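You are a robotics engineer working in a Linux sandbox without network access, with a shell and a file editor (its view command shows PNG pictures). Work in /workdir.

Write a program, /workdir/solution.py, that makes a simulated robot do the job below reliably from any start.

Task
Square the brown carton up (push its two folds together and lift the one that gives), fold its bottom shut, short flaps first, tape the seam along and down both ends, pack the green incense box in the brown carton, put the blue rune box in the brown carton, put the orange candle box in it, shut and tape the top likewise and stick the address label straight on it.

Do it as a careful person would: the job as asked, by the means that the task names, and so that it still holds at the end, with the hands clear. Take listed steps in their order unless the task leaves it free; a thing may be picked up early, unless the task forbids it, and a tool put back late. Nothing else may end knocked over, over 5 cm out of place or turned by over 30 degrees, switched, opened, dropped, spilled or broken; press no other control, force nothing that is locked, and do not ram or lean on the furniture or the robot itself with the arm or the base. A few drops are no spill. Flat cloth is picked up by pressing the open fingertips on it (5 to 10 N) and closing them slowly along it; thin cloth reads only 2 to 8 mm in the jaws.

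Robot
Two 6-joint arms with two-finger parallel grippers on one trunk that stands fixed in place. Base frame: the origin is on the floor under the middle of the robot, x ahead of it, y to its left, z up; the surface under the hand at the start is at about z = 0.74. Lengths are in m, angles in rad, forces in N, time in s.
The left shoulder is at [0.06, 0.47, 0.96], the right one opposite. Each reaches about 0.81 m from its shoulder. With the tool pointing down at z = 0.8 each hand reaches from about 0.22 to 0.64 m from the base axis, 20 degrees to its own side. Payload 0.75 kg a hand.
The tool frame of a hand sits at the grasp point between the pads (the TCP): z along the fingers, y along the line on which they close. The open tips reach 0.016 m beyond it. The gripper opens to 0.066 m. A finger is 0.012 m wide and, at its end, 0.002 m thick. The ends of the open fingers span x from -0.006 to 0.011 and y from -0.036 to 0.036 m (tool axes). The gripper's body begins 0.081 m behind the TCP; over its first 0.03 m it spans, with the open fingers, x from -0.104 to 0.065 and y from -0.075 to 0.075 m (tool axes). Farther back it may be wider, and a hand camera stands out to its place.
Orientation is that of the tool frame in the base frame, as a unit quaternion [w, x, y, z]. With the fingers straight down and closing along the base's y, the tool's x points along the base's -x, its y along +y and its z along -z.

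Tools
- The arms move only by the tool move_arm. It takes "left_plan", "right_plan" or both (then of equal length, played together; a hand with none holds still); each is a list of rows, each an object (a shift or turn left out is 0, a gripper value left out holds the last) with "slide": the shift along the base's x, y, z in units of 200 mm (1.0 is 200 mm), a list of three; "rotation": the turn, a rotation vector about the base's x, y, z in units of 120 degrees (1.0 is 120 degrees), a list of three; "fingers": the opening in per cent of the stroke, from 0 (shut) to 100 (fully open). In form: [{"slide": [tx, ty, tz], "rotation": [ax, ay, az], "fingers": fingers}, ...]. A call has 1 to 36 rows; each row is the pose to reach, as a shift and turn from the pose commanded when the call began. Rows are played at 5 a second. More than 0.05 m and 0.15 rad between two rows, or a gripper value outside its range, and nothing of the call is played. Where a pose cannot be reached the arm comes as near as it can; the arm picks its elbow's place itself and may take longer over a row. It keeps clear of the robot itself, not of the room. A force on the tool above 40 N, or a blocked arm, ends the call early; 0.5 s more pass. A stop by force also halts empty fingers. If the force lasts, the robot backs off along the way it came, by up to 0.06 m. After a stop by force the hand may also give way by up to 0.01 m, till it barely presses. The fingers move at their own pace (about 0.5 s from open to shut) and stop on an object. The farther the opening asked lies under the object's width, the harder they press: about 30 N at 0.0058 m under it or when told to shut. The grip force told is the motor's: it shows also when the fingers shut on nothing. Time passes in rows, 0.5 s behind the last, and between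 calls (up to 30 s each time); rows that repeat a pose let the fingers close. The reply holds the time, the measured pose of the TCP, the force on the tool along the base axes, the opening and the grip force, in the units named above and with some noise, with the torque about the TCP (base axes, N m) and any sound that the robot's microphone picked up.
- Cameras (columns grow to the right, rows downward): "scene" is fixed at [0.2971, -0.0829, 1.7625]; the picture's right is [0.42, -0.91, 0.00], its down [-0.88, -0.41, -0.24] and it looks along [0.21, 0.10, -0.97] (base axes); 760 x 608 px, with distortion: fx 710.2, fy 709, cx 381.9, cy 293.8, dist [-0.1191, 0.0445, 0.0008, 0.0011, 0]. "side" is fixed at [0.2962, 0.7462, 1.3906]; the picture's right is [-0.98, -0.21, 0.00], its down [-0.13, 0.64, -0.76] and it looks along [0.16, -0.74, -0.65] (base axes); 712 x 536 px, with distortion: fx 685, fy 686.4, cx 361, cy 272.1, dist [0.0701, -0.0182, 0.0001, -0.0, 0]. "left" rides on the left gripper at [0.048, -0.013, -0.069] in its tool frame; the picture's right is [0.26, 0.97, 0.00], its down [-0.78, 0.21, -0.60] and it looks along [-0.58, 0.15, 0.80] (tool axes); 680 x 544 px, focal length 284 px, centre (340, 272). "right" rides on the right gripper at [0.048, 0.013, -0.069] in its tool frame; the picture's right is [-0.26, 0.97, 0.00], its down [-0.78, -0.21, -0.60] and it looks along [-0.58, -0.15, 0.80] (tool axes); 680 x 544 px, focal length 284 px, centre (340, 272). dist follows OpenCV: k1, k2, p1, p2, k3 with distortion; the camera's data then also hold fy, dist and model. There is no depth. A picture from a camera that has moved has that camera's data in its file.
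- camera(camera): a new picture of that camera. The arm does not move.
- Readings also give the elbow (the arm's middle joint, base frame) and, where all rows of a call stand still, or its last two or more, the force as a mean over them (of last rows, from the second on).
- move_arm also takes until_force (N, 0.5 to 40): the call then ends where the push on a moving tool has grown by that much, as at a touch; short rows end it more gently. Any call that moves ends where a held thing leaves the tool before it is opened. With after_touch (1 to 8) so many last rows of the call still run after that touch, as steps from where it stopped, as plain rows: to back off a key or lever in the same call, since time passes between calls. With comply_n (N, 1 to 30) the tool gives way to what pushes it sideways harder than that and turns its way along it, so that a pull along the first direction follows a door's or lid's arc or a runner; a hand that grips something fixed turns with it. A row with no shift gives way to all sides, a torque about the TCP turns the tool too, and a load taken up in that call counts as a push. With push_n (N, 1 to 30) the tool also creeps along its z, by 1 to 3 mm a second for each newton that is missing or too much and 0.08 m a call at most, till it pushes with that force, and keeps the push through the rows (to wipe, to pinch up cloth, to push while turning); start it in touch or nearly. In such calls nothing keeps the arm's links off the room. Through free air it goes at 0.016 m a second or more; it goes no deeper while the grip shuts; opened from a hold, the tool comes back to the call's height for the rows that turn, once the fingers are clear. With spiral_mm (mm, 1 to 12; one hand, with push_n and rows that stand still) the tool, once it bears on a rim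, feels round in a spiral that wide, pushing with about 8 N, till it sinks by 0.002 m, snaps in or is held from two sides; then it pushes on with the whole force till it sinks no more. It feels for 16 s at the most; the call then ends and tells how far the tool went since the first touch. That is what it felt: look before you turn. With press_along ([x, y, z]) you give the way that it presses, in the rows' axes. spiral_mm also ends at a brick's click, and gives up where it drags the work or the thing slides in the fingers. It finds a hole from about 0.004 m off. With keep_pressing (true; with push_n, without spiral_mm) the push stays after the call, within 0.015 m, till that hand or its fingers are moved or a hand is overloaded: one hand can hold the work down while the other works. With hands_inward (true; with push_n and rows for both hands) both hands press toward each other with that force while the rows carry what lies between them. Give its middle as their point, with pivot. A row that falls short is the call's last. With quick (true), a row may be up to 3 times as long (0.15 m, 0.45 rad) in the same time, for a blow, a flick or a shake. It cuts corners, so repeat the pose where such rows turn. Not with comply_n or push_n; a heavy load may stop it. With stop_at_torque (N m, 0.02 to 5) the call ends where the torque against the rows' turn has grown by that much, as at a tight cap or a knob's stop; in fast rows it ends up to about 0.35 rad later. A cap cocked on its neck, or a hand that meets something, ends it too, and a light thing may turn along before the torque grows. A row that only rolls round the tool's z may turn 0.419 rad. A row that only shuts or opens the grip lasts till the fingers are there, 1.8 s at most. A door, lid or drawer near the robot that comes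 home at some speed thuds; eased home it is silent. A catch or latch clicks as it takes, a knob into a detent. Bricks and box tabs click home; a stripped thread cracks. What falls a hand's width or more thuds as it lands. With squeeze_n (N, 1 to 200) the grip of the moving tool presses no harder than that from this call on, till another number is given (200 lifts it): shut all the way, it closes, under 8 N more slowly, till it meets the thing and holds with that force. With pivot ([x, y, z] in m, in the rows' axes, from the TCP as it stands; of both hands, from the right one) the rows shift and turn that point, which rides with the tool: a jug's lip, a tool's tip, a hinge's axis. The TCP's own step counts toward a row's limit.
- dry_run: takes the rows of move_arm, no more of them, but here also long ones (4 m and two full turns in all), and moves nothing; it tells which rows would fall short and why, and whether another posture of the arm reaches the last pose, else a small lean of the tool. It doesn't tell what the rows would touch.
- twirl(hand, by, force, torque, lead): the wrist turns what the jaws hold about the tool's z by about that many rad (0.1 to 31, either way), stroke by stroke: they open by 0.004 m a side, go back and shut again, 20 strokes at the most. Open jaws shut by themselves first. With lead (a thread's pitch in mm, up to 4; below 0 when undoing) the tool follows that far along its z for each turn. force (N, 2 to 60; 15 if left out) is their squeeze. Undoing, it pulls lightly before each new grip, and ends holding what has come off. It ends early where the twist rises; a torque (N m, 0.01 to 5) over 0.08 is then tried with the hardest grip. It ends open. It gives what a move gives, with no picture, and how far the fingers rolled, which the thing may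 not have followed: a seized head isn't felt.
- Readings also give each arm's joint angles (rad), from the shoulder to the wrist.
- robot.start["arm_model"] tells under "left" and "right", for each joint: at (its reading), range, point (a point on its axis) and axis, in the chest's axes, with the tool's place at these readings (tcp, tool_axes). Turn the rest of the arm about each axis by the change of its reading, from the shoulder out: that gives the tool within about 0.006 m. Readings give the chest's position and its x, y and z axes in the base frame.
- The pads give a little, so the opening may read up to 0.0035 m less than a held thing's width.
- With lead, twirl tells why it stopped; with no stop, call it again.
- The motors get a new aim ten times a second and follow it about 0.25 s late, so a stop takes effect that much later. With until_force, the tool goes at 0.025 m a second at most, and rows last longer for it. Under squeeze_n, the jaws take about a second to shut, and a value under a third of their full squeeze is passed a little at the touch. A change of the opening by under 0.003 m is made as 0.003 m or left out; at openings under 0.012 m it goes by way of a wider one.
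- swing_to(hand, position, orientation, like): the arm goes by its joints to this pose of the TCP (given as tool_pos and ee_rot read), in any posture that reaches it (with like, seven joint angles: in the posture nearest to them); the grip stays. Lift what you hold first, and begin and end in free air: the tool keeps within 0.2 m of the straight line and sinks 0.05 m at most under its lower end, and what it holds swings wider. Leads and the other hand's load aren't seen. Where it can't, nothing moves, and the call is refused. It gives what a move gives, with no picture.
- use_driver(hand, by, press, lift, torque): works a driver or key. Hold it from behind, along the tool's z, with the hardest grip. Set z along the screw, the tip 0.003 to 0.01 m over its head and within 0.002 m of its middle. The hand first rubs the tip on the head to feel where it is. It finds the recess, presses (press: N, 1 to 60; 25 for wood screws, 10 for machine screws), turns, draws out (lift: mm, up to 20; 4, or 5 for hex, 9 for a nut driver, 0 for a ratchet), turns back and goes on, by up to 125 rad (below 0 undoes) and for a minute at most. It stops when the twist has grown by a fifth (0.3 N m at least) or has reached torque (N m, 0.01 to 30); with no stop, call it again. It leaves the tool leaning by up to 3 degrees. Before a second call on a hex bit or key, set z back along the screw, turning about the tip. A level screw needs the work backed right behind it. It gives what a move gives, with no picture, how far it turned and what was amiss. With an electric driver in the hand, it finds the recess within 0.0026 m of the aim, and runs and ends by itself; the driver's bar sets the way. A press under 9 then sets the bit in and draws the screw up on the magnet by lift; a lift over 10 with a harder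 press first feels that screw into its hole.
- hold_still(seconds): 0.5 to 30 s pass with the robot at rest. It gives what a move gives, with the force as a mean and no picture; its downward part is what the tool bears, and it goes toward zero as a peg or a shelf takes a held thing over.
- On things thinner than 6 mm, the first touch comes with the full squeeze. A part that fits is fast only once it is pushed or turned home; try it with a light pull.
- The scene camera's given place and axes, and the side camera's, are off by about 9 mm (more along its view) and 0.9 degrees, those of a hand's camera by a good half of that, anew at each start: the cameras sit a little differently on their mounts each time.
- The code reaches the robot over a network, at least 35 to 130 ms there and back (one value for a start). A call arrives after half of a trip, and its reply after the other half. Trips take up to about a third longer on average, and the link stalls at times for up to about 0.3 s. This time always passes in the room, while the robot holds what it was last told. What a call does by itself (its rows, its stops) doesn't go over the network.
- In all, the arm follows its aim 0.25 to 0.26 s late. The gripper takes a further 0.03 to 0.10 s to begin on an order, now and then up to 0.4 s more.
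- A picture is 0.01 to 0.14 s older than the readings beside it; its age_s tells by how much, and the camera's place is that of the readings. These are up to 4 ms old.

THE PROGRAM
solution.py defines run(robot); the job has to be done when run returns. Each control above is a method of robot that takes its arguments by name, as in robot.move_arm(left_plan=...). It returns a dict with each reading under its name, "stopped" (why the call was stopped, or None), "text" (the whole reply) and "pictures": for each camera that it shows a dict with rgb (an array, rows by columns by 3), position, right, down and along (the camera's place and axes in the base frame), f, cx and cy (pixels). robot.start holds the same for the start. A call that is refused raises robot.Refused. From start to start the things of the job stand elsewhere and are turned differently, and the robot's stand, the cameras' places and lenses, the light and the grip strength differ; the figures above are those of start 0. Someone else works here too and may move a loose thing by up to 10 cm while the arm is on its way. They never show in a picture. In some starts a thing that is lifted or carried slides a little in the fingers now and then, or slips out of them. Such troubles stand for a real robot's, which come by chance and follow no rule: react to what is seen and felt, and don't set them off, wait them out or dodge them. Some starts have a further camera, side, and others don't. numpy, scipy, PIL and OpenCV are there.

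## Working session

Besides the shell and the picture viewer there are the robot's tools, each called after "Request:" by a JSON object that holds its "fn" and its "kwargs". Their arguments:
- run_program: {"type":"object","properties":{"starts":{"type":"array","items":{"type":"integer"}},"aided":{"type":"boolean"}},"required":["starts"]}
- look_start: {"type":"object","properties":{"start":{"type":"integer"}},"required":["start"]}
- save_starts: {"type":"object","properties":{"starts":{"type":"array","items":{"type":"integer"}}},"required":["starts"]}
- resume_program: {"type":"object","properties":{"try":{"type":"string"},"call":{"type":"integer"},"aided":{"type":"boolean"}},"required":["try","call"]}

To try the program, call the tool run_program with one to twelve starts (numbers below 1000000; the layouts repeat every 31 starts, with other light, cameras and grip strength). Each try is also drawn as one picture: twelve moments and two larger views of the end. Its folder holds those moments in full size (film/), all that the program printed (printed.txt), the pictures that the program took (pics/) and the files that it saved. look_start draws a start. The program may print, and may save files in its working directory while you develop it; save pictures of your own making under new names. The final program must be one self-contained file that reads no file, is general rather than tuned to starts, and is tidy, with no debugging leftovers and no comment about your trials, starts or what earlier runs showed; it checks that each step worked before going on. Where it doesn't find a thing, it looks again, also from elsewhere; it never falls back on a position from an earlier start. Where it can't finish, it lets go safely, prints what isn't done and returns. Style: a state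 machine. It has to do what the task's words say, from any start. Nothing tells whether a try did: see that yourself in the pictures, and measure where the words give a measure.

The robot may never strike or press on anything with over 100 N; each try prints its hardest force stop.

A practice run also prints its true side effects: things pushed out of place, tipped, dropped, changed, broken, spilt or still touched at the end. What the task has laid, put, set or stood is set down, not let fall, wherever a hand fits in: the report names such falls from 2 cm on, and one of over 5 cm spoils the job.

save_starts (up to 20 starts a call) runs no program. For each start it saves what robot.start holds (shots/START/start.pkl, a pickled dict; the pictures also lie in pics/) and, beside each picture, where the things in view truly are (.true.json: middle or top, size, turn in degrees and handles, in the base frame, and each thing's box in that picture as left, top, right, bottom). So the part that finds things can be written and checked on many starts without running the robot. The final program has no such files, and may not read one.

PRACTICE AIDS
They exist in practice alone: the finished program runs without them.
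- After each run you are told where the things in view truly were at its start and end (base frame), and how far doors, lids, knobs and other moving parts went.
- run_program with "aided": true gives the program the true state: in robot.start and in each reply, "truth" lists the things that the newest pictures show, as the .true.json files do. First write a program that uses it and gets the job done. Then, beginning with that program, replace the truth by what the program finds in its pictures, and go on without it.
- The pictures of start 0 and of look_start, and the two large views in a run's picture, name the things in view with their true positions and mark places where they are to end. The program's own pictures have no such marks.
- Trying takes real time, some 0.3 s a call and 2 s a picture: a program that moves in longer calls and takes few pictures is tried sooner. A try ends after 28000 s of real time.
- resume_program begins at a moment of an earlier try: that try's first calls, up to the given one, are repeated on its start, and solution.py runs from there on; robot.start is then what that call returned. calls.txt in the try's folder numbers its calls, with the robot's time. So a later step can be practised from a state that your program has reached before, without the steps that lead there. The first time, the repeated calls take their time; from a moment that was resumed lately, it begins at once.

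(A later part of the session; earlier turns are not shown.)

```bash
cd /workdir; cat p/h_tape.py
```

```text
# ------------------------------------------------------------------ taping

ON_WALL, ON_TOP, DOWN_THE_END = HALF_LENGTH + ROLLER, BOARD - 0.0005 + ROLLER, -0.058
TAPE_SHOWS = 0.18                                       # by so much tape is stronger in colour than card
SLIPPING = (0.008, 0.003, 0.008, 0.025, 0.07, 0.025)    # spreads of a thing's pose between the fingers


def gun_grip(lean):
    """The tool in the gun's frame, holding the handle as near to the roll as leaves that free to turn."""
    return touch(Pose(), vec(-0.1865 + 0.0009 * lean, 0.032, -0.0245 + 0.0001 * abs(lean)), aim(0, lean, 180)).pose


def taping(top, grasp, low):
    """The gun hand's steps, in stages: up the right end, along the seam, down the left end at a low slope, and the cut."""
    def at(x, z, slope=92, ahead=0.0, down=0.0):
        gun = top @ Pose((x, 0, z), Rx(rad(-90)) @ Rz(rad(180 - slope)))
        return Step(gun @ grasp.inv(), top.R @ vec(ahead, 0, -down), grasp.p)

    return {"poise": [at(-ON_WALL - 0.025, 0.025)], "lower": [at(-ON_WALL - 0.02, DOWN_THE_END)],
            "climb": [at(-ON_WALL, DOWN_THE_END), at(-ON_WALL, DOWN_THE_END, 92, 4.5), at(-ON_WALL, 0, 92, 4.5)],
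            "land": [at(-ON_WALL, 0.008, 92, 1.5), at(-ON_WALL, 0.022), at(-0.119, 0.028), at(-0.106, 0.028),
                     at(-0.103, ON_TOP), at(-0.103, ON_TOP, 92, 0, 8)],
            "begin": [at(-0.098, ON_TOP, 92, 0, 10), at(0, ON_TOP, 92, 0, 10)],
            "go on": [at(0.054, ON_TOP, 53 + low / 2, 0, 9), at(0.108, ON_TOP, low + 15, 0, 8), at(0.118, ON_TOP, low + 10, 0, 2),
                      at(0.132, 0.014, low + 4), at(0.139, 0.002, low), at(0.136, -0.006, low)],
            "descend": [at(ON_WALL, -0.006, low), at(ON_WALL, -0.006, low, -5), at(ON_WALL, DOWN_THE_END, low, -5)],
            "cut": [at(ON_WALL, DOWN_THE_END, 68, -4), at(ON_WALL + 0.04, DOWN_THE_END, 68), at(ON_WALL + 0.045, 0.05, 70)]}


def holding_shut(top, lean):
    """The other hand's steps: its open fingers press both long flaps down, one on either side of the seam."""
    def at(x, z, force=0.0):
        return touch(top, vec(x, 0, z), aim(180, lean), REAR_CORNER, -Z * force)

    return [at(0.05, 0.075), at(0.05, 0.05), at(0.05, 0.003, 15), at(0.06, 0.04), at(0.1, 0.05)]


def bracing(top, heading, lean):
    """Then it steadies the carton from the far flap, beside the tape."""
    def at(z, force=0.0):
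        return touch(top, vec(-0.03, -0.058, z), aim(heading, lean), REAR_CORNER, -Z * force)

    return [at(0.035), at(0.003), at(0.003, 15), at(0.003), at(0.04)]


class TapeWork(CartonWork):
    """Fetching the tape gun, taping the seam with it and putting it back."""

    def __init__(self, robot):
        super().__init__(robot)
        self.gun_home = None

    def regrasp(self, arm, views, pivots=(0,)):
        """Learn from pictures how the thing in a hand lies, pivoted between the pads by about one of these angles."""
        held, pin = Thing(arm.thing.name, arm.thing.parts, arm.grasp), Pose((0.003, 0, -0.024))

        def score(pivot):
            held.put(arm.pose @ pin @ Pose(R=Ry(rad(pivot))) @ pin.inv(), SLIPPING)
            return showing(held, views, self.things)

        score(max(pivots, key=score))
        fit([held], views, self.things, (12, 8, 4, 2))
        share = agreement(held, views, self.things)
        if share > SURE * 0.8:
            arm.carry(arm.thing, arm.pose.inv() @ held.pose)
        return share > SURE * 0.8

    def take(self, arm, thing, grasp, least):
        """Close a hand on a thing that it has been put around."""
        self.grip([arm], 0)
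        if arm.width < least:
            raise Trouble(f"the {arm.hand} hand has missed the {thing.name}")
        arm.carry(thing, grasp)
        self.things.remove(thing)

    def release(self, arm, opening):
        arm.carry(None)
        self.grip([arm], opening)

    # -------------------------------------------------------------- the gun

    def leverage(self, postures):
        """The torque (N m) with which the gun's weight would twist it between the fingers in these postures."""
        R = self.right.fk(postures).R
        return np.abs((np.cross(R @ self.right.load[1], Z) * R[..., 1]).sum(-1)) * self.gun.weight

    def carry_gun(self, posture):
        most = max(0.22, self.leverage(np.array([self.right.goal, posture])).max() + 0.015)
        try:
            self.travel(self.right, posture, allowed=lambda postures: self.leverage(postures).max() < most)
        except NoWay:
            self.travel(self.right, posture)

    def tipping(self, home, grasp, twist, towards, tilt):
        """Steps from over the lying gun to the lifted one. It is rolled onto its edge first, so that it hangs in line.

        Where the wrist cannot turn far enough, it is twisted a little about the grip.
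        """
        home = home @ flat_pose(*grasp.inv().p[:2], rad(twist)) @ Pose(-grasp.inv().p * (1, 1, 0))
        corners, side = np.vstack([part.corners() for part in self.gun.parts]), Rz(rad(towards)) @ X
        pivot, steps = corners[np.argmax(corners @ (side - Z))], []
        for angle in np.linspace(0, rad(tilt), 6):
            gun = Pose(pivot, rv(np.cross(Z, side) * angle)) @ Pose(-pivot)
            gun = gun.moved(Z * (corners[:, 2].min() - (gun @ corners)[:, 2].min()))
            steps.append(Step(home @ gun @ grasp.inv()))
        back = unit((self.right.shoulder - steps[-1].pose.p) * (1, 1, 0))
        return ([steps[0].moved(home.R @ vec(-0.005, 0, 0.055))] + steps
                + [steps[-1].moved(Z * 0.04 + back * 0.01), steps[-1].moved(Z * 0.1 + back * 0.03)])

    def gun_way(self, home, grasps):
        """The best way to take the gun from a pose, or lay it there, with one of these grasps."""
        arm, gun = self.right, self.gun
        solids, touchable = self.surroundings(gun, self.carton, *self.trays), [self.table] + solids_of(self.trays)
        held = np.vstack([part.placed(grasps[0]).balls() for part in gun.parts])

        def room(postures):
            return np.minimum(clearance(arm.cover(postures, 0.04), solids, touchable),
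                              clearance(arm.cover(postures, 0.02, held), solids) + 0.005)

        def cost(k, twist, towards, tilt):
            return 0.03 * k + 0.005 * abs(twist) + 0.002 * abs(abs(towards) - 92) + 0.007 * abs(tilt - 60) + 0.03 * (towards > 0)

        options = around(range(len(grasps)), (0, 8, -8, 15, -15), (-92, -105, -80, 92, 105, 80), (60, 52, 45))
        way = best_way(arm, lambda k, *rest: self.tipping(home, grasps[k], *rest), options, room, cost)
        if way is None:
            raise Trouble("the tape gun is out of reach")
        return way

    def fetching(self):
        """The best way to take the gun from where it lies, and the grasp that it gives."""
        grasps = [gun_grip(lean).inv() for lean in (-5, -15, 5)]
        way = self.gun_way(self.gun.pose, grasps)
        return way, grasps[way.option[0]]

    def take_gun(self):
        arm, gun = self.right, self.gun
        self.spot(gun)
        way, grasp = self.fetching()
        self.approach({arm: way}, 0.04)
        self.confirm(gun, arm)
        steps = self.tipping(gun.pose, grasp, *way.option[1:])
        self.follow({arm: [steps[1].toward(steps[0], 0.25)]}, 0.015)
        self.settle(arm)
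        self.follow({arm: [steps[1].moved(-Z * 0.001)]}, 0.004)
        self.gun_home = gun.pose
        self.take(arm, gun, grasp, 0.012)
        arm.load = (Z * 4, grasp @ vec(-0.175, 0.04, 0))
        self.follow({arm: steps[2:-2]}, 0.01)
        arm.carry(gun, grasp)
        self.follow({arm: steps[-2:]}, 0.012)

    def put_gun_back(self):
        arm, gun = self.right, self.gun
        way = self.gun_way(self.gun_home, [arm.grasp])
        self.carry_gun(way.postures[-1])
        self.follow({arm: [way.steps[-2], way.steps[-3].moved(Z * 0.012)]}, 0.02)
        self.settle(arm)
        self.follow({arm: way.steps[-3:-2]}, 0.004)
        arm.load = (Z * 4, arm.grasp @ vec(-0.175, 0.04, 0))
        self.follow({arm: way.steps[-4:0:-1]}, 0.01)
        laid = arm.aim @ arm.grasp
        gun.put(flat_pose(*laid.p[:2], laid.yaw))
        self.release(arm, 0.04)
        self.follow({arm: way.steps[:1]})
        self.things.append(gun)
        self.rest(arm)

    # -------------------------------------------------------------- the seam

    def taping_ways(self, grasp):
        """Ways for the gun hand, and for the other one holding and bracing."""
        left, right, carton = self.left, self.right, self.carton
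        if abs(wrap(carton.ground.yaw - rad(150))) > rad(25):
            raise Trouble("the carton is turned the wrong way for taping")
        held, right.held = right.held, None
        try:
            tape = self.plan(right, lambda low: sum(taping(carton.top, grasp, low).values(), []), around((25, 32, 40)),
                             strays(25, [0.005]), moving=[carton])
        finally:
            right.held = held
        hold = self.plan(left, lambda lean: holding_shut(carton.top, lean), around((50, 58, 42)), strays(50, [0.004]),
                         moving=[carton], opening=STROKE)
        brace = self.plan(left, lambda *option: bracing(carton.top, *option), around((135, 150, 120), (58, 50, 66)),
                          strays((135, 58), (0.003, 0.004)), moving=[carton])
        return {"tape": tape, "hold": hold, "brace": brace}

    def taping_place(self):
        def place(ahead, aside, turn):
            return flat_pose(max(0.435, self.edge + 0.08) + ahead, aside, rad(150 + turn))

        return self.place_for(partial(self.taping_ways, self.fetching()[1]),
                              around((0, 0.025, -0.02), (-0.06, -0.03, -0.09, 0, 0.03), (0, 8, -8, -16)), place,
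                              strays((0, -0.06, 0), (3, 2, 0.008)))

    def poise_gun(self):
        """Hang the gun beside the seam's end. It pivots between the pads as it is carried, so look how it hangs."""
        left, right = self.left, self.right
        for pivots in (np.r_[-30:31:3], np.r_[-6:7:3], (0,)):
            self.carry_gun(self.taping_ways(right.grasp)["tape"].postures[0])
            self.settle(right)
            before, roll = right.grasp, right.pose @ right.grasp @ self.gun.parts[1].pose.p
            views = self.glance(left, roll, 0.27, deg(self.carton.ground.yaw) - 215, 55) + [self.picture(self.scene)]
            if not self.regrasp(right, views, pivots):
                raise Trouble("the tape gun is not to be made out in the hand")
            if before.gap(right.grasp)[0] < 0.008:
                break

    def tape(self):
        left, right, carton = self.left, self.right, self.carton
        self.poise_gun()
        tape, hold, brace = self.taping_ways(right.grasp).values()
        holds = self.come_to(carton, {left: hold}, STROKE)[left]
        stages, braces = taping(carton.top, right.grasp, *tape.option), brace.anew()
        self.follow({left: holds[1:3]}, 0.006)
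        carton.expect(**{name: (90, 0) for name in carton.FLAPS})
        self.follow({right: stages["poise"] + stages["lower"]}, 0.015)
        self.settle(right)
        for name in ("climb", "land"):
            self.follow({right: stages[name]}, 0.007)
        level = np.clip((right.pose @ right.grasp.p - right.aim @ right.grasp.p)[2], -0.006, 0.01)
        stages = taping(carton.top.moved(Z * level), right.grasp, *tape.option)
        self.follow({right: stages["begin"]}, 0.007)
        self.follow({left: holds[3:]}, opening=0)
        self.travel(left, brace.postures[0], 0)
        self.follow({left: braces[1:3]}, 0.008)
        for name in ("go on", "descend", "cut"):
            self.follow({right: stages[name]}, 0.007)
        self.follow({left: braces[3:]}, 0.01)

    def tape_shows(self, views):
        """For points along the seam and down both ends: how much stronger than the card's their colour is (nan: unseen)."""
        top, solids = self.carton.top, solids_of(self.things)
        places = [(x, BOARD, Z) for x in np.linspace(-0.1, 0.1, 17)]
        places += [(end * HALF_LENGTH, z, end * X) for end in (1, -1) for z in (-0.01, -0.022, -0.034)]
        points = top @ np.array([[(x, y, z) for y in (-0.007, 0.007, -0.062, 0.062)] for x, z, _ in places])
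        normals, votes = np.array([top.R @ normal for *_, normal in places]), []
        for view in views:
            rays = (points - view.pose.p).reshape(-1, 3)
            depth = np.min([solid.hit(view.pose.p, unit(rays))[0] for solid in solids], axis=0)
            seen = view.shows(points) & (depth > np.linalg.norm(rays, axis=1) - 0.012).reshape(-1, 4)
            strength = View.sample(view.strength, view.project(points))
            card = np.median(strength[:, 2:][seen[:, 2:]]) if seen[:, 2:].any() else np.nan
            seen = seen[:, :2].all(1) & ((unit(view.pose.p - points[:, 0]) * normals).sum(1) > 0.25)
            votes.append(np.where(seen, strength[:, :2].min(1) - card, np.nan))
        return np.fmax.reduce(votes)

    def seam_is_taped(self):
        """Look whether tape covers the whole seam and runs down both ends, and how the long flaps stand."""
        carton = self.carton
        views = self.look_round()
        views += self.glance(self.right, carton.top @ (-X * HALF_LENGTH), 0.24, 45 - deg(carton.ground.yaw), 38)
        share = self.locate(views, **{name: (90, 0) for name in carton.FLAPS})
        strength = self.tape_shows(views)
        if share < SURE or (strength > TAPE_SHOWS).mean() < 0.3:
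            if self.locate(views, near=(60, 20), far=(60, 20)) < SURE:
                raise Trouble("the carton is not as expected")
            return False
        return not (strength < TAPE_SHOWS).any()
```

```bash
cd /workdir; cat p/f_cell.py p/i_pack.py p/j_job.py
```

```text
# ------------------------------------------------------------------ the workplace

REST = vec(1.1, -0.45, 2.2, 0, 1.1, 0)
STUDIES = ((-10, 30, 0), (-20, 0, 0), (-50, 0, 0), (-50, 10, 90), (-50, 30, 0), (-50, 10, -90), (-80, 35, 0), (-90, 0, 0))
SURE = 0.6              # from this agreement on a thing counts as seen


def around(*axes):
    """All combinations of these values; the first of each axis is the one liked best."""
    return list(itertools.product(*axes))


def strays(best, weights):
    """A cost for options that grows with their distance from the best one."""
    return lambda *option: float(np.abs(np.subtract(option, best)) @ weights)


class Cell(Body):
    """The robot among its things: it finds them, keeps track of them and moves between them."""

    def __init__(self, robot):
        super().__init__(robot)
        self.carton, self.gun, self.feeder, self.leaflet = Carton(), make_gun(), make_feeder(), make_leaflet()
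        self.boxes = [make_box(name) for name in BOXES]
        self.trays = [make_tray("order board", 0.19, 0.26), make_tray("tape gun board", 0.27, 0.34)]
        self.things = []                # those that stand at a known place
        self.edge = 0.2                 # of the table, towards the robot

    # -------------------------------------------------------------- getting about

    @property
    def table(self):
        return Solid((self.edge + 0.5, 0, TABLE - 0.05), (1, 3, 0.1))

    def surroundings(self, *but):
        """What must not be touched, but for the table."""
        room = [Solid((-0.12, 0, 0.73), (0.6, 1.6, 0.2)), Solid((self.edge + 0.7, 0, 1.2), (0.2, 3, 1))]
        return room + solids_of([thing for thing in self.things if thing not in but])

    def obstacles(self, *but):
        return [self.table] + self.surroundings(*but)

    def travel(self, arm, posture, opening=None, allowed=None):
        postures = route(arm, posture, self.obstacles(), self.other(arm).balls(), opening, allowed)
        self.pass_through(arm, postures, opening)

    def rest(self, *arms):
        for arm in arms or self.arms:
            if np.abs(arm.goal - REST).max() > 0.01:
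                self.travel(arm, REST)

    def room(self, arm, opening=0.0, touching=(), moving=(), other=None):
        """The clearance of postures, where fingertips may meet the table and some things, and others move along."""
        solids, touchable = self.surroundings(*touching, *moving), [self.table] + solids_of(touching)
        return lambda postures: clearance(arm.balls(postures, opening), solids, touchable, other)

    def plan(self, arm, make, options, cost=None, least=0.002, enough=0.015, bends=(1, -1), **around_it):
        way = best_way(arm, make, options, self.room(arm, **around_it), cost, least, enough, bends)
        if way is None:
            raise NoWay(f"the {arm.hand} arm has no way to do this")
        return way

    def plan_both(self, make, options, cost=None, **around_it):
        """Ways for the two arms that run together; make takes the arm first."""
        found, other = {}, None
        for arm in self.arms:
            found[arm] = self.plan(arm, partial(make, arm), options, cost, other=other, **around_it)
            other = arm.balls(found[arm].postures, around_it.get("opening", 0.0))
        return found

    def approach(self, ways, opening):
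        """Take arms to the starts of their ways."""
        for arm, way in ways.items():
            self.travel(arm, way.postures[0], opening)
        self.settle(*ways)

    def come_to(self, thing, ways, opening):
        """Approach a thing, make sure that it is still there and give each arm's steps for where exactly it is."""
        self.approach(ways, opening)
        self.confirm(thing, *(() if thing is self.carton else ways))
        return {arm: way.anew() for arm, way in ways.items()}

    def withdraw(self, arm):
        """Draw the fingers back from whatever they are at, as far as the arm can follow."""
        here, solids = Step(arm.aim), self.obstacles()
        for back, up in ((0.05, 0.04), (0.06, 0), (0.03, 0.02), (0, 0.05)):
            end = here.backed(back).moved(Z * up)
            postures = arm.ik([step.pose for step in filled([here, end], [6])], np.sign(arm.goal[4]))
            room = clearance(arm.balls(postures), solids, (), self.other(arm).balls())
            if ease(np.vstack([arm.goal, postures])) > -0.1 and room[-1] >= min(room[0], 0.01):
                return self.follow({arm: [end]}, 0.01)

    # -------------------------------------------------------------- looking

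    def glance(self, arm, target, distance, heading, lean, roll=0):
        """A picture from a hand's camera with the target just over the fingers, taken from about these angles."""
        ahead = arm.camera.mount @ (Rx(rad(20)) @ Z * distance)

        def pose(turn, tilt, farther):
            axes = aim((heading + turn) * arm.side, lean + tilt, roll * arm.side)
            return [Step(Pose(target - axes @ ahead, axes)).backed(farther)]

        solids, other = self.obstacles(), self.other(arm).balls()
        way = best_way(arm, pose, around((0, -15, 15, -30, 30), (0, 10, -10, 20, 35), (0, 0.05)),
                       lambda postures: clearance(arm.balls(postures, STROKE), solids, (), other),
                       strays((0, 0, 0), (0.004, 0.006, 2)), least=0.02, enough=0.03)
        if way is None or arm.thing:
            return []
        self.travel(arm, way.postures[0], STROKE)
        return [self.picture(arm.camera)]

    def visit(self, arm, point, distance=0.26):
        """A picture of a place from the side of the arm's shoulder."""
        towards = point - arm.shoulder
        return self.glance(arm, point, distance, deg(math.atan2(towards[1], towards[0])) * arm.side, 10)

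    def arm_for(self, thing):
        return self.left if thing.centre[1] > 0 else self.right

    def track(self, thing, views, spread=ROUGHLY, reaches=(12, 6, 3, 2)):
        """Correct a thing's pose from where it is thought to be; tells how well the pictures then agree."""
        thing.put(thing.ground, spread)
        fit([thing], views, self.things, reaches)
        return agreement(thing, views, self.things)

    def search(self, thing, views, near, reach, yaws=None, refine=None):
        """Look for a thing by its colours within reach of a point; tells how well the best find agrees."""
        yaws = ramp(0, thing.symmetry, rad(8)) if yaws is None else yaws
        finds = []
        for score, ground in candidates(thing, views[0], near, reach, yaws, solids_of(self.things, thing), self.edge):
            thing.put(ground)
            share = (refine or self.track)(thing, views)
            finds.append((share + score, share * (score > 0.1), thing.ground, [g.value.copy() for g in thing.guesses()[1:]]))
        _, share, ground, values = max(finds, key=lambda find: find[0])
        thing.put(ground)
        for guess, value in zip(thing.guesses()[1:], values):
            guess.value = value
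        return share

    def find(self, thing, view, near=(0.5, 0), reach=0.7, yaws=None):
        """Find a thing in the scene camera's view, else from the hands, and count it among the known ones."""
        found = self.search(thing, [view], near, reach, yaws) > SURE
        for x, y in around((0.5, 0.35, 0.65), (0.4, -0.45, 0.05, -0.65)):
            if not found and max(abs(x - near[0]), abs(y - near[1])) < reach + 0.2:
                views = self.visit(self.left if y > 0 else self.right, vec(x, y, TABLE), 0.36)
                found = bool(views) and self.search(thing, views, (x, y), 0.2, yaws) > SURE
        if not found:
            raise Trouble(f"the {thing.name} is not to be seen")
        if thing not in self.things:
            self.things.append(thing)

    def spot(self, thing):
        """Make sure where a thing on a tray is, from the scene camera and from a hand."""
        view = self.picture(self.scene)
        if self.track(thing, [view], CLOSELY, (4, 2)) < SURE:
            self.rest()
            self.find(thing, self.picture(self.scene))
        if self.track(thing, self.visit(self.arm_for(thing), thing.centre), CLOSELY, (8, 4, 2)) < SURE:
            raise Trouble(f"the {thing.name} is not where it was")

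    def confirm(self, thing, *arms):
        """A last look before touching a thing: follow it by millimetres, but give up if it has been moved.

        It is taken from these arms' hands, else from the scene camera and both hands.
        """
        before, cameras = thing.ground, [arm.camera for arm in arms or self.arms] + ([] if arms else [self.scene])
        share = self.track(thing, [self.picture(camera) for camera in cameras], CLOSELY, (8, 4, 2))
        if share < SURE * 0.7 or norm(thing.centre - before @ thing.ground.inv() @ thing.centre) > 0.012:
            thing.put(before)
            raise Trouble(f"the {thing.name} is not where it was")

    def orient_flat_carton(self, view):
        """Lying flat it has the same outline either way round; the slots between its flaps tell which it is."""
        carton, depths = self.carton, []
        grounds = [carton.ground, carton.ground @ flat_pose(-WIDTH, 0, math.pi)]
        across = np.array([[(LENGTH / 2 - WIDTH + x, y, TABLE + 0.011) for y in np.r_[-0.115:-0.06:8j, 0.06:0.115:8j]]
                           for x in np.r_[-0.012:0.012:25j]])
        for ground in grounds:
            light = View.sample(view.light, view.project(ground @ across)).mean(1)
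            depths.append(light.min() / np.median(light))
        carton.put(grounds[int(np.argmin(depths))])

    def survey(self):
        """Find everything, and learn from many views of it how the arms and cameras are off."""
        self.things = []
        view = self.picture(self.scene)
        self.edge = table_edge(view)
        if self.search(self.leaflet, [view], (self.edge + 0.47, 0), 0.15, np.radians(np.r_[-36:37:6])) > SURE / 2:
            self.things.append(self.leaflet)
        for thing in self.boxes + [self.feeder, self.gun]:
            self.find(thing, view)
        for tray, thing in zip(self.trays, (self.feeder, self.gun)):
            if self.search(tray, [view], thing.centre, 0.13) > SURE / 2:
                self.things.append(tray)
        self.find(self.carton, view, (0.45, 0), 0.25)
        self.orient_flat_carton(view)

        marks, tours = [self.carton, self.feeder] + self.boxes, []
        for arm in self.arms:
            tour = [v for angles in STUDIES for v in self.glance(arm, self.carton.centre + Y * arm.side * 0.05, 0.29, *angles)]
            tour += [v for thing in marks[1:] + [self.gun] if self.arm_for(thing) is arm for v in self.visit(arm, thing.centre)]
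            tours.append(tour)
            self.rest(arm)
        later = self.picture(self.scene)
        for thing in marks + [self.gun]:
            if agreement(thing, [later], self.things) < agreement(thing, [view], self.things) - 0.25:
                raise Trouble(f"the {thing.name} has been moved")
        self.calibrate([view], tours, marks)

    def calibrate(self, views, tours, marks):
        for tour in tours:
            for count, reaches in ((1, (45, 30, 18, 10, 6)), (2, (15, 8)), (4, (15, 8, 5)), (len(tour), (12, 6))):
                fit(marks, views + tour[:count], self.things, reaches, calibrate=True)
            views = views + tour
        fit([thing for thing in self.things if thing not in marks], views, self.things, (30, 15, 6))
        fit(self.things, views, self.things, (8, 4, 2.5, 2), calibrate=True)
        self.edge = table_edge(views[0])
        if min(np.median([agreement(self.carton, [view], self.things) for view in tour]) for tour in tours) < SURE:
            for guess in {guess for view in views for guess in view.guesses()}:
                guess.value[:] = 0
            raise Trouble("the hands' pictures do not fit together")

    # -------------------------------------------------------------- the carton

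    def scan(self, views, index, values, parts):
        """Set one of the carton's angles to the value at which the edges of these parts show best."""
        form = self.carton.form

        def score(value):
            form.value[index] = value
            return showing(self.carton, views, self.things, parts) - 2 * abs(value - form.expected[index]) / form.spread[index]

        form.value[index] = max(values, key=score)

    def read_carton(self, carton, views):
        """Fit the carton's pose and those of its angles that are in doubt."""
        form = carton.form
        form.value = form.expected.copy()
        self.track(carton, views, ROUGHLY, (24, 14, 8))
        for index in np.flatnonzero(form.spread > 5):
            values = np.arange(-96, 131, 4.0) if index else np.arange(2, 111, 4.0)
            values = values[np.abs(values - form.expected[index]) <= 3 * form.spread[index]]
            self.scan(views, index, values, [3 + index] if index else None)
        return self.track(carton, views, ROUGHLY, (8, 5, 3, 2))

    def look_round(self):
        """Pictures of the carton from above and from both sides."""
        views = [view for arm in self.arms for view in self.glance(arm, self.carton.middle.p + Z * 0.03, 0.38, -75, 38)]
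        return [self.picture(self.scene)] + views

    def locate(self, views, **angles):
        """Find the carton in pictures, of its angles these being in doubt; tells how well the pictures then agree."""
        carton, before = self.carton, self.carton.ground
        carton.expect(**angles)
        share = self.read_carton(carton, views)
        if share < 0.72:
            kept = carton.ground, carton.form.value.copy()
            carton.form.value = carton.form.expected.copy()
            carton.put(before)
            found = self.search(carton, views, carton.centre, 0.16, before.yaw + np.radians(np.r_[-80:81:8]), self.read_carton)
            if found < share:
                carton.put(kept[0])
                carton.form.value = kept[1]
            share = max(share, found)
        carton.expect()
        return share

    def watch(self, **angles):
        """Look at the carton after working on it."""
        views = self.look_round()
        if self.locate(views, **angles) < SURE:
            raise Trouble("the carton is not as expected")
        return views


# ------------------------------------------------------------------ packing and labelling

FLOOR = -HEIGHT + 0.0045        # of the carton's inside, from its top
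BERTHS = {"green incense box": (0, 0.048), "blue rune box": (-0.042, -0.02), "orange candle box": (0.048, -0.02)}


def box_grip(box, lean, roll, along, tilt=0):
    """The tool in a box's frame, holding it across its width. Tilted sideways, it rights the box as it closes."""
    return touch(Pose(), vec(along, 0, box.parts[0].half[2] - 0.017), Rx(rad(tilt)) @ aim(0, lean, roll)).pose


def label_grip(frame, x, z, pitch, roll):
    """The fingertips, one over the other, at a place along a label's frame."""
    return touch(frame, vec(x, 0, z), aim(0, 90 - pitch, roll))


class PackWork(TapeWork):
    """Putting the boxes into the carton and the label onto it."""

    def stowing(self, arm, box, grasp):
        """The best way to set a box, held so, down at its berth in the carton; None if there is none."""
        half, (x, y), top = box.parts[0].half, BERTHS[box.name], self.carton.top

        def make(tilt, pitch, turn, shift, sideways):
            R = Rx(rad(tilt)) @ Ry(rad(pitch)) @ Rz(rad(turn))
            down = Step(top @ Pose((x + shift, y + sideways, FLOOR + np.abs(R[2]) @ half + 0.002), R) @ grasp.inv())
            above = down.moved(Z * 0.075 - top.R @ Y * y * 0.3)
            return [above.moved(Z * 0.06), above, down.moved(Z * 0.02), down]

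        solids, opening = self.obstacles(), 2 * half[1] + 0.008
        options = around((0, 8, 16, 24, -8, -16), (0, 7, -7), (0, 180), (0, 0.01, -0.01), (0, -0.006 * np.sign(y)))
        return best_way(arm, make, options, lambda q: clearance(arm.cover(q, opening), solids),
                        strays((0, 0, 0, 0, 0), (0.002, 0.008, 0, 2, 4)), least=-0.002, enough=0.007)

    def pick(self, box):
        self.spot(box)
        arm, half = self.arm_for(box), box.parts[0].half
        grips = around((10, 20, 0, 30, 40), (0, 180), (0, -half[0] * 0.35))
        stowings = {grip: self.stowing(arm, box, box_grip(box, *grip).inv()) for grip in grips}

        def make(turn, tilt, *grip):
            step = Step(box.pose @ Pose(R=Rz(rad(turn))) @ box_grip(box, *grip, tilt))
            return [step.backed(0.04), step, step.moved(Z * 0.03).backed(0.02), step.moved(Z * 0.05).backed(0.06)]

        turns = (0, 180) if half[0] > half[1] else (0, 90, 180, 270)
        options = [(*way, *grip) for way in around(turns, (0, 9, -9, 17, -17)) for grip in grips if stowings[grip]]
        opening = min(STROKE, 2 * half[1] + 0.02)
        way = self.plan(arm, make, options,
                        lambda turn, tilt, *grip: 0.2 - stowings[grip].merit + 0.001 * grip[0] + abs(grip[2]) + 0.006 * abs(tilt),
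                        enough=0.008, opening=opening, moving=[box], touching=self.trays)
        steps = self.come_to(box, {arm: way}, opening)[arm]
        self.follow({arm: [steps[1].backed(0.025)]}, 0.012)
        self.settle(arm)
        self.follow({arm: steps[1:2]}, 0.007)
        self.take(arm, box, box_grip(box, *way.option[2:]).inv(), 2 * half[1] - 0.008)
        self.follow({arm: steps[2:]}, 0.012)

    def stow(self, arm):
        box, carton = arm.thing, self.carton
        way = self.stowing(arm, box, arm.grasp)
        if way is None:
            raise Trouble(f"there is no way into the carton for the {box.name}")
        self.approach({arm: way}, None)
        self.confirm(carton)
        self.follow({arm: way.steps[1:2]}, 0.015)
        self.settle(arm)
        self.follow({arm: way.steps[2:]}, 0.008)
        placed = carton.top.inv() @ arm.aim @ arm.grasp
        self.release(arm, 2 * box.parts[0].half[1] + 0.008)
        self.follow({arm: way.steps[2::-1]}, 0.015)
        carton.contents[box] = flat_pose(*placed.p[:2], placed.yaw, FLOOR + box.parts[0].half[2])
        self.watch(**{name: (carton.flap(name), 6) for name in carton.FLAPS})

    # -------------------------------------------------------------- the label

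    def sticking(self, turn, side, pitch, roll):
        """The left hand's steps to lay the hanging label on the carton, far end first, and to let go of it."""
        frame = self.carton.top @ flat_pose(0, 0.028 * side, rad(turn), BOARD)
        arc = [(LABEL_LENGTH / 2 - math.sqrt(0.01 - z * z), z) for z in (0.05, 0.03, 0.013)]
        return frame, [label_grip(frame, x, z, pitch, roll) for x, z in [(-0.02, 0.11), (-0.02, 0.068)] + arc
                       + [(-0.075, 0.016), (-0.12, 0.06)]]

    def label(self):
        left, right, feeder = self.left, self.right, self.feeder
        self.spot(feeder)

        def peeling(pitch, roll):
            return [label_grip(feeder.pose, x, z, pitch, roll) for x, z in (
                (-0.08, 0.02), (-0.07, 0), (-0.044, 0), (-0.046, 0.03), (-0.05, 0.06), (-0.06, 0.1), (-0.09, 0.15))]

        peel = self.plan(left, peeling, around((30, 22, 40), (90, -90)), strays((30, 0), (0.005, 0)), opening=0.02,
                         touching=[feeder])
        self.approach({left: peel}, 0.02)
        self.confirm(feeder, left)
        steps = peeling(*peel.option)
        self.follow({left: steps[1:2]}, 0.01)
        self.settle(left)
        self.follow({left: steps[2:3]}, 0.006)
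        self.grip([left], 0)
        self.follow({left: steps[3:]}, 0.006)

        lay = self.plan(left, lambda *option: self.sticking(*option, *peel.option)[1], around((180, 0), (1, -1)),
                        touching=[self.carton])
        frame, steps = self.sticking(*lay.option, *peel.option)
        self.approach({left: lay}, None)
        self.confirm(self.carton)
        self.follow({left: steps[1:-2]}, 0.005)

        def dab(x, heading, lean):
            return [touch(frame, vec(x, 0, z), aim(heading, lean), REAR_CORNER, -Z * force)
                    for z, force in ((0.03, 0), (0, 0), (0, 6), (0, 6), (0, 0), (0.012, 0))]

        press = self.plan(right, partial(dab, 0.04), around((180, 150, 210, 120, 90), (45, 35, 55)), strays((180, 45), (0.001, 0.003)),
                          touching=[self.carton], other=left.balls())
        self.approach({right: press}, 0)
        self.follow({right: press.steps[1:4]}, 0.008)
        self.grip([left], 0.012)
        self.follow({left: steps[-2:]}, 0.006)
        self.rest(left)
        self.follow({right: press.steps[4:] + [step for x in (0.01, -0.02, -0.048) for step in dab(x, *press.option)[1:]]}, 0.008)


# ------------------------------------------------------------------ the job

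class State(Enum):
    SURVEY = "find the things"
    LINE_UP = "line the flat carton up"
    SQUARE = "square the carton"
    STAND = "stand the carton up"
    TURN = "turn the carton"
    SHORT_FLAPS = "fold the short flaps"
    LONG_FLAPS = "fold the long flaps"
    TAKE_GUN = "take the tape gun"
    TAPE = "tape the seam"
    PUT_GUN = "put the tape gun back"
    INSPECT = "inspect the tape"
    TIP_OVER = "tip the carton over"
    SPREAD = "spread the top flaps"
    PICK = "pick a box up"
    STOW = "put a box into the carton"
    LABEL = "stick the label on"
    RECOVER = "let go and look again"
    DONE = "done"


class Job(PackWork):
    """The state machine. Each state acts and looks at the outcome; what is seen decides on the next state."""

    def __init__(self, robot):
        super().__init__(robot)
        self.surveyed = self.tape_laid = self.taped = self.labelled = False
        self.goal = None                # footing that the carton is to be turned to
        self.visits = Counter()

    @property
    def unpacked(self):
        return [box for box in self.boxes if box not in self.carton.contents]

    def unspread(self):
        return next((names for names in (("far", "near"), ("left", "right")) if max(map(self.carton.flap, names)) > -25), None)

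    def after_turn(self, place, state):
        """That state, unless the carton has to be taken to a place first."""
        self.goal = place
        return state if place is None else State.LINE_UP if self.carton.lying else State.TURN

    def off_station(self):
        """The station if the carton stands too far from it; else None."""
        shift, turn = self.footing.gap(self.station())
        return None if shift < 0.03 and turn < rad(9) else self.station()

    def due(self):
        """The state that comes next, by what is known of the things."""
        carton, holder = self.carton, next((arm for arm in self.arms if arm.thing), None)
        if not self.surveyed:
            return State.SURVEY
        if holder and holder.thing is self.gun:
            return State.PUT_GUN if self.tape_laid else State.TAPE
        if holder:
            return State.STOW
        if self.tape_laid:
            return State.INSPECT
        if carton.skew < 65:
            return self.after_turn(self.berth() if carton.skew < 20 else None, State.SQUARE)
        if carton.lying:
            return State.STAND
        if carton.bottom_shut and self.unpacked:
            return self.after_turn(self.off_station(), State.SPREAD if self.unspread() else State.PICK)
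        if not self.taped:
            if min(carton.flap("left"), carton.flap("right")) < 58:
                return self.after_turn(self.off_station(), State.SHORT_FLAPS)
            if min(carton.flap("near"), carton.flap("far")) < 35:
                return self.after_turn(self.off_station(), State.LONG_FLAPS)
            return self.after_turn(self.taping_place(), State.TAKE_GUN)
        if not carton.bottom_shut:
            return self.after_turn(self.tipping_place(), State.TIP_OVER)
        return State.DONE if self.labelled else State.LABEL

    def do(self, state):
        {State.SURVEY: self.begin, State.LINE_UP: lambda: self.line_up(self.goal), State.SQUARE: self.square, State.STAND: self.stand,
         State.TURN: lambda: self.turn(self.goal), State.SHORT_FLAPS: self.fold_short_flaps,
         State.LONG_FLAPS: self.fold_long_flaps, State.TAKE_GUN: self.take_gun, State.TAPE: self.seal,
         State.PUT_GUN: self.put_gun_back, State.INSPECT: self.inspect, State.TIP_OVER: self.turn_over, State.SPREAD: lambda: self.spread(self.unspread()),
         State.PICK: lambda: self.pick(self.unpacked[0]), State.STOW: lambda: self.stow(self.left if self.left.thing else self.right),
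         State.LABEL: self.finish, State.RECOVER: self.recover}[state]()

    def begin(self):
        for arm in self.arms:
            self.swing(arm, arm.q - vec(0, 0.03, 0, 0, 0, 0))
        self.rest()
        self.survey()
        self.surveyed = True

    def seal(self):
        self.tape()
        self.tape_laid = True

    def inspect(self):
        self.taped, self.tape_laid = self.seam_is_taped(), False

    def turn_over(self):
        self.tip_over()
        self.taped = False

    def finish(self):
        self.label()
        self.labelled = True

    def recover(self):
        for arm in self.arms:
            if not arm.thing:
                if arm.width > 0.001:
                    self.grip([arm], min(STROKE, arm.width + 0.02))
                self.withdraw(arm)
        if self.surveyed:
            carton = self.carton
            hidden = carton.FLAPS if self.taped or self.tape_laid else carton.FLAPS[:2] * int(min(carton.form.value[3:]) > 35)
            self.watch(**{name: (carton.flap(name), 25) for name in carton.FLAPS if name not in hidden})

    def run(self):
        state = self.due()
        while state is not State.DONE:
            self.visits[state] += 1
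            if self.visits[state] > 9:
                print("Not done: I could not", state.value)
                break
            try:
                self.do(state)
                state = self.due()
            except Trouble as trouble:
                print(f"Trouble as I tried to {state.value}: {trouble}")
                state = State.RECOVER
        self.rest()


def run(robot):
    Job(robot).run()
```

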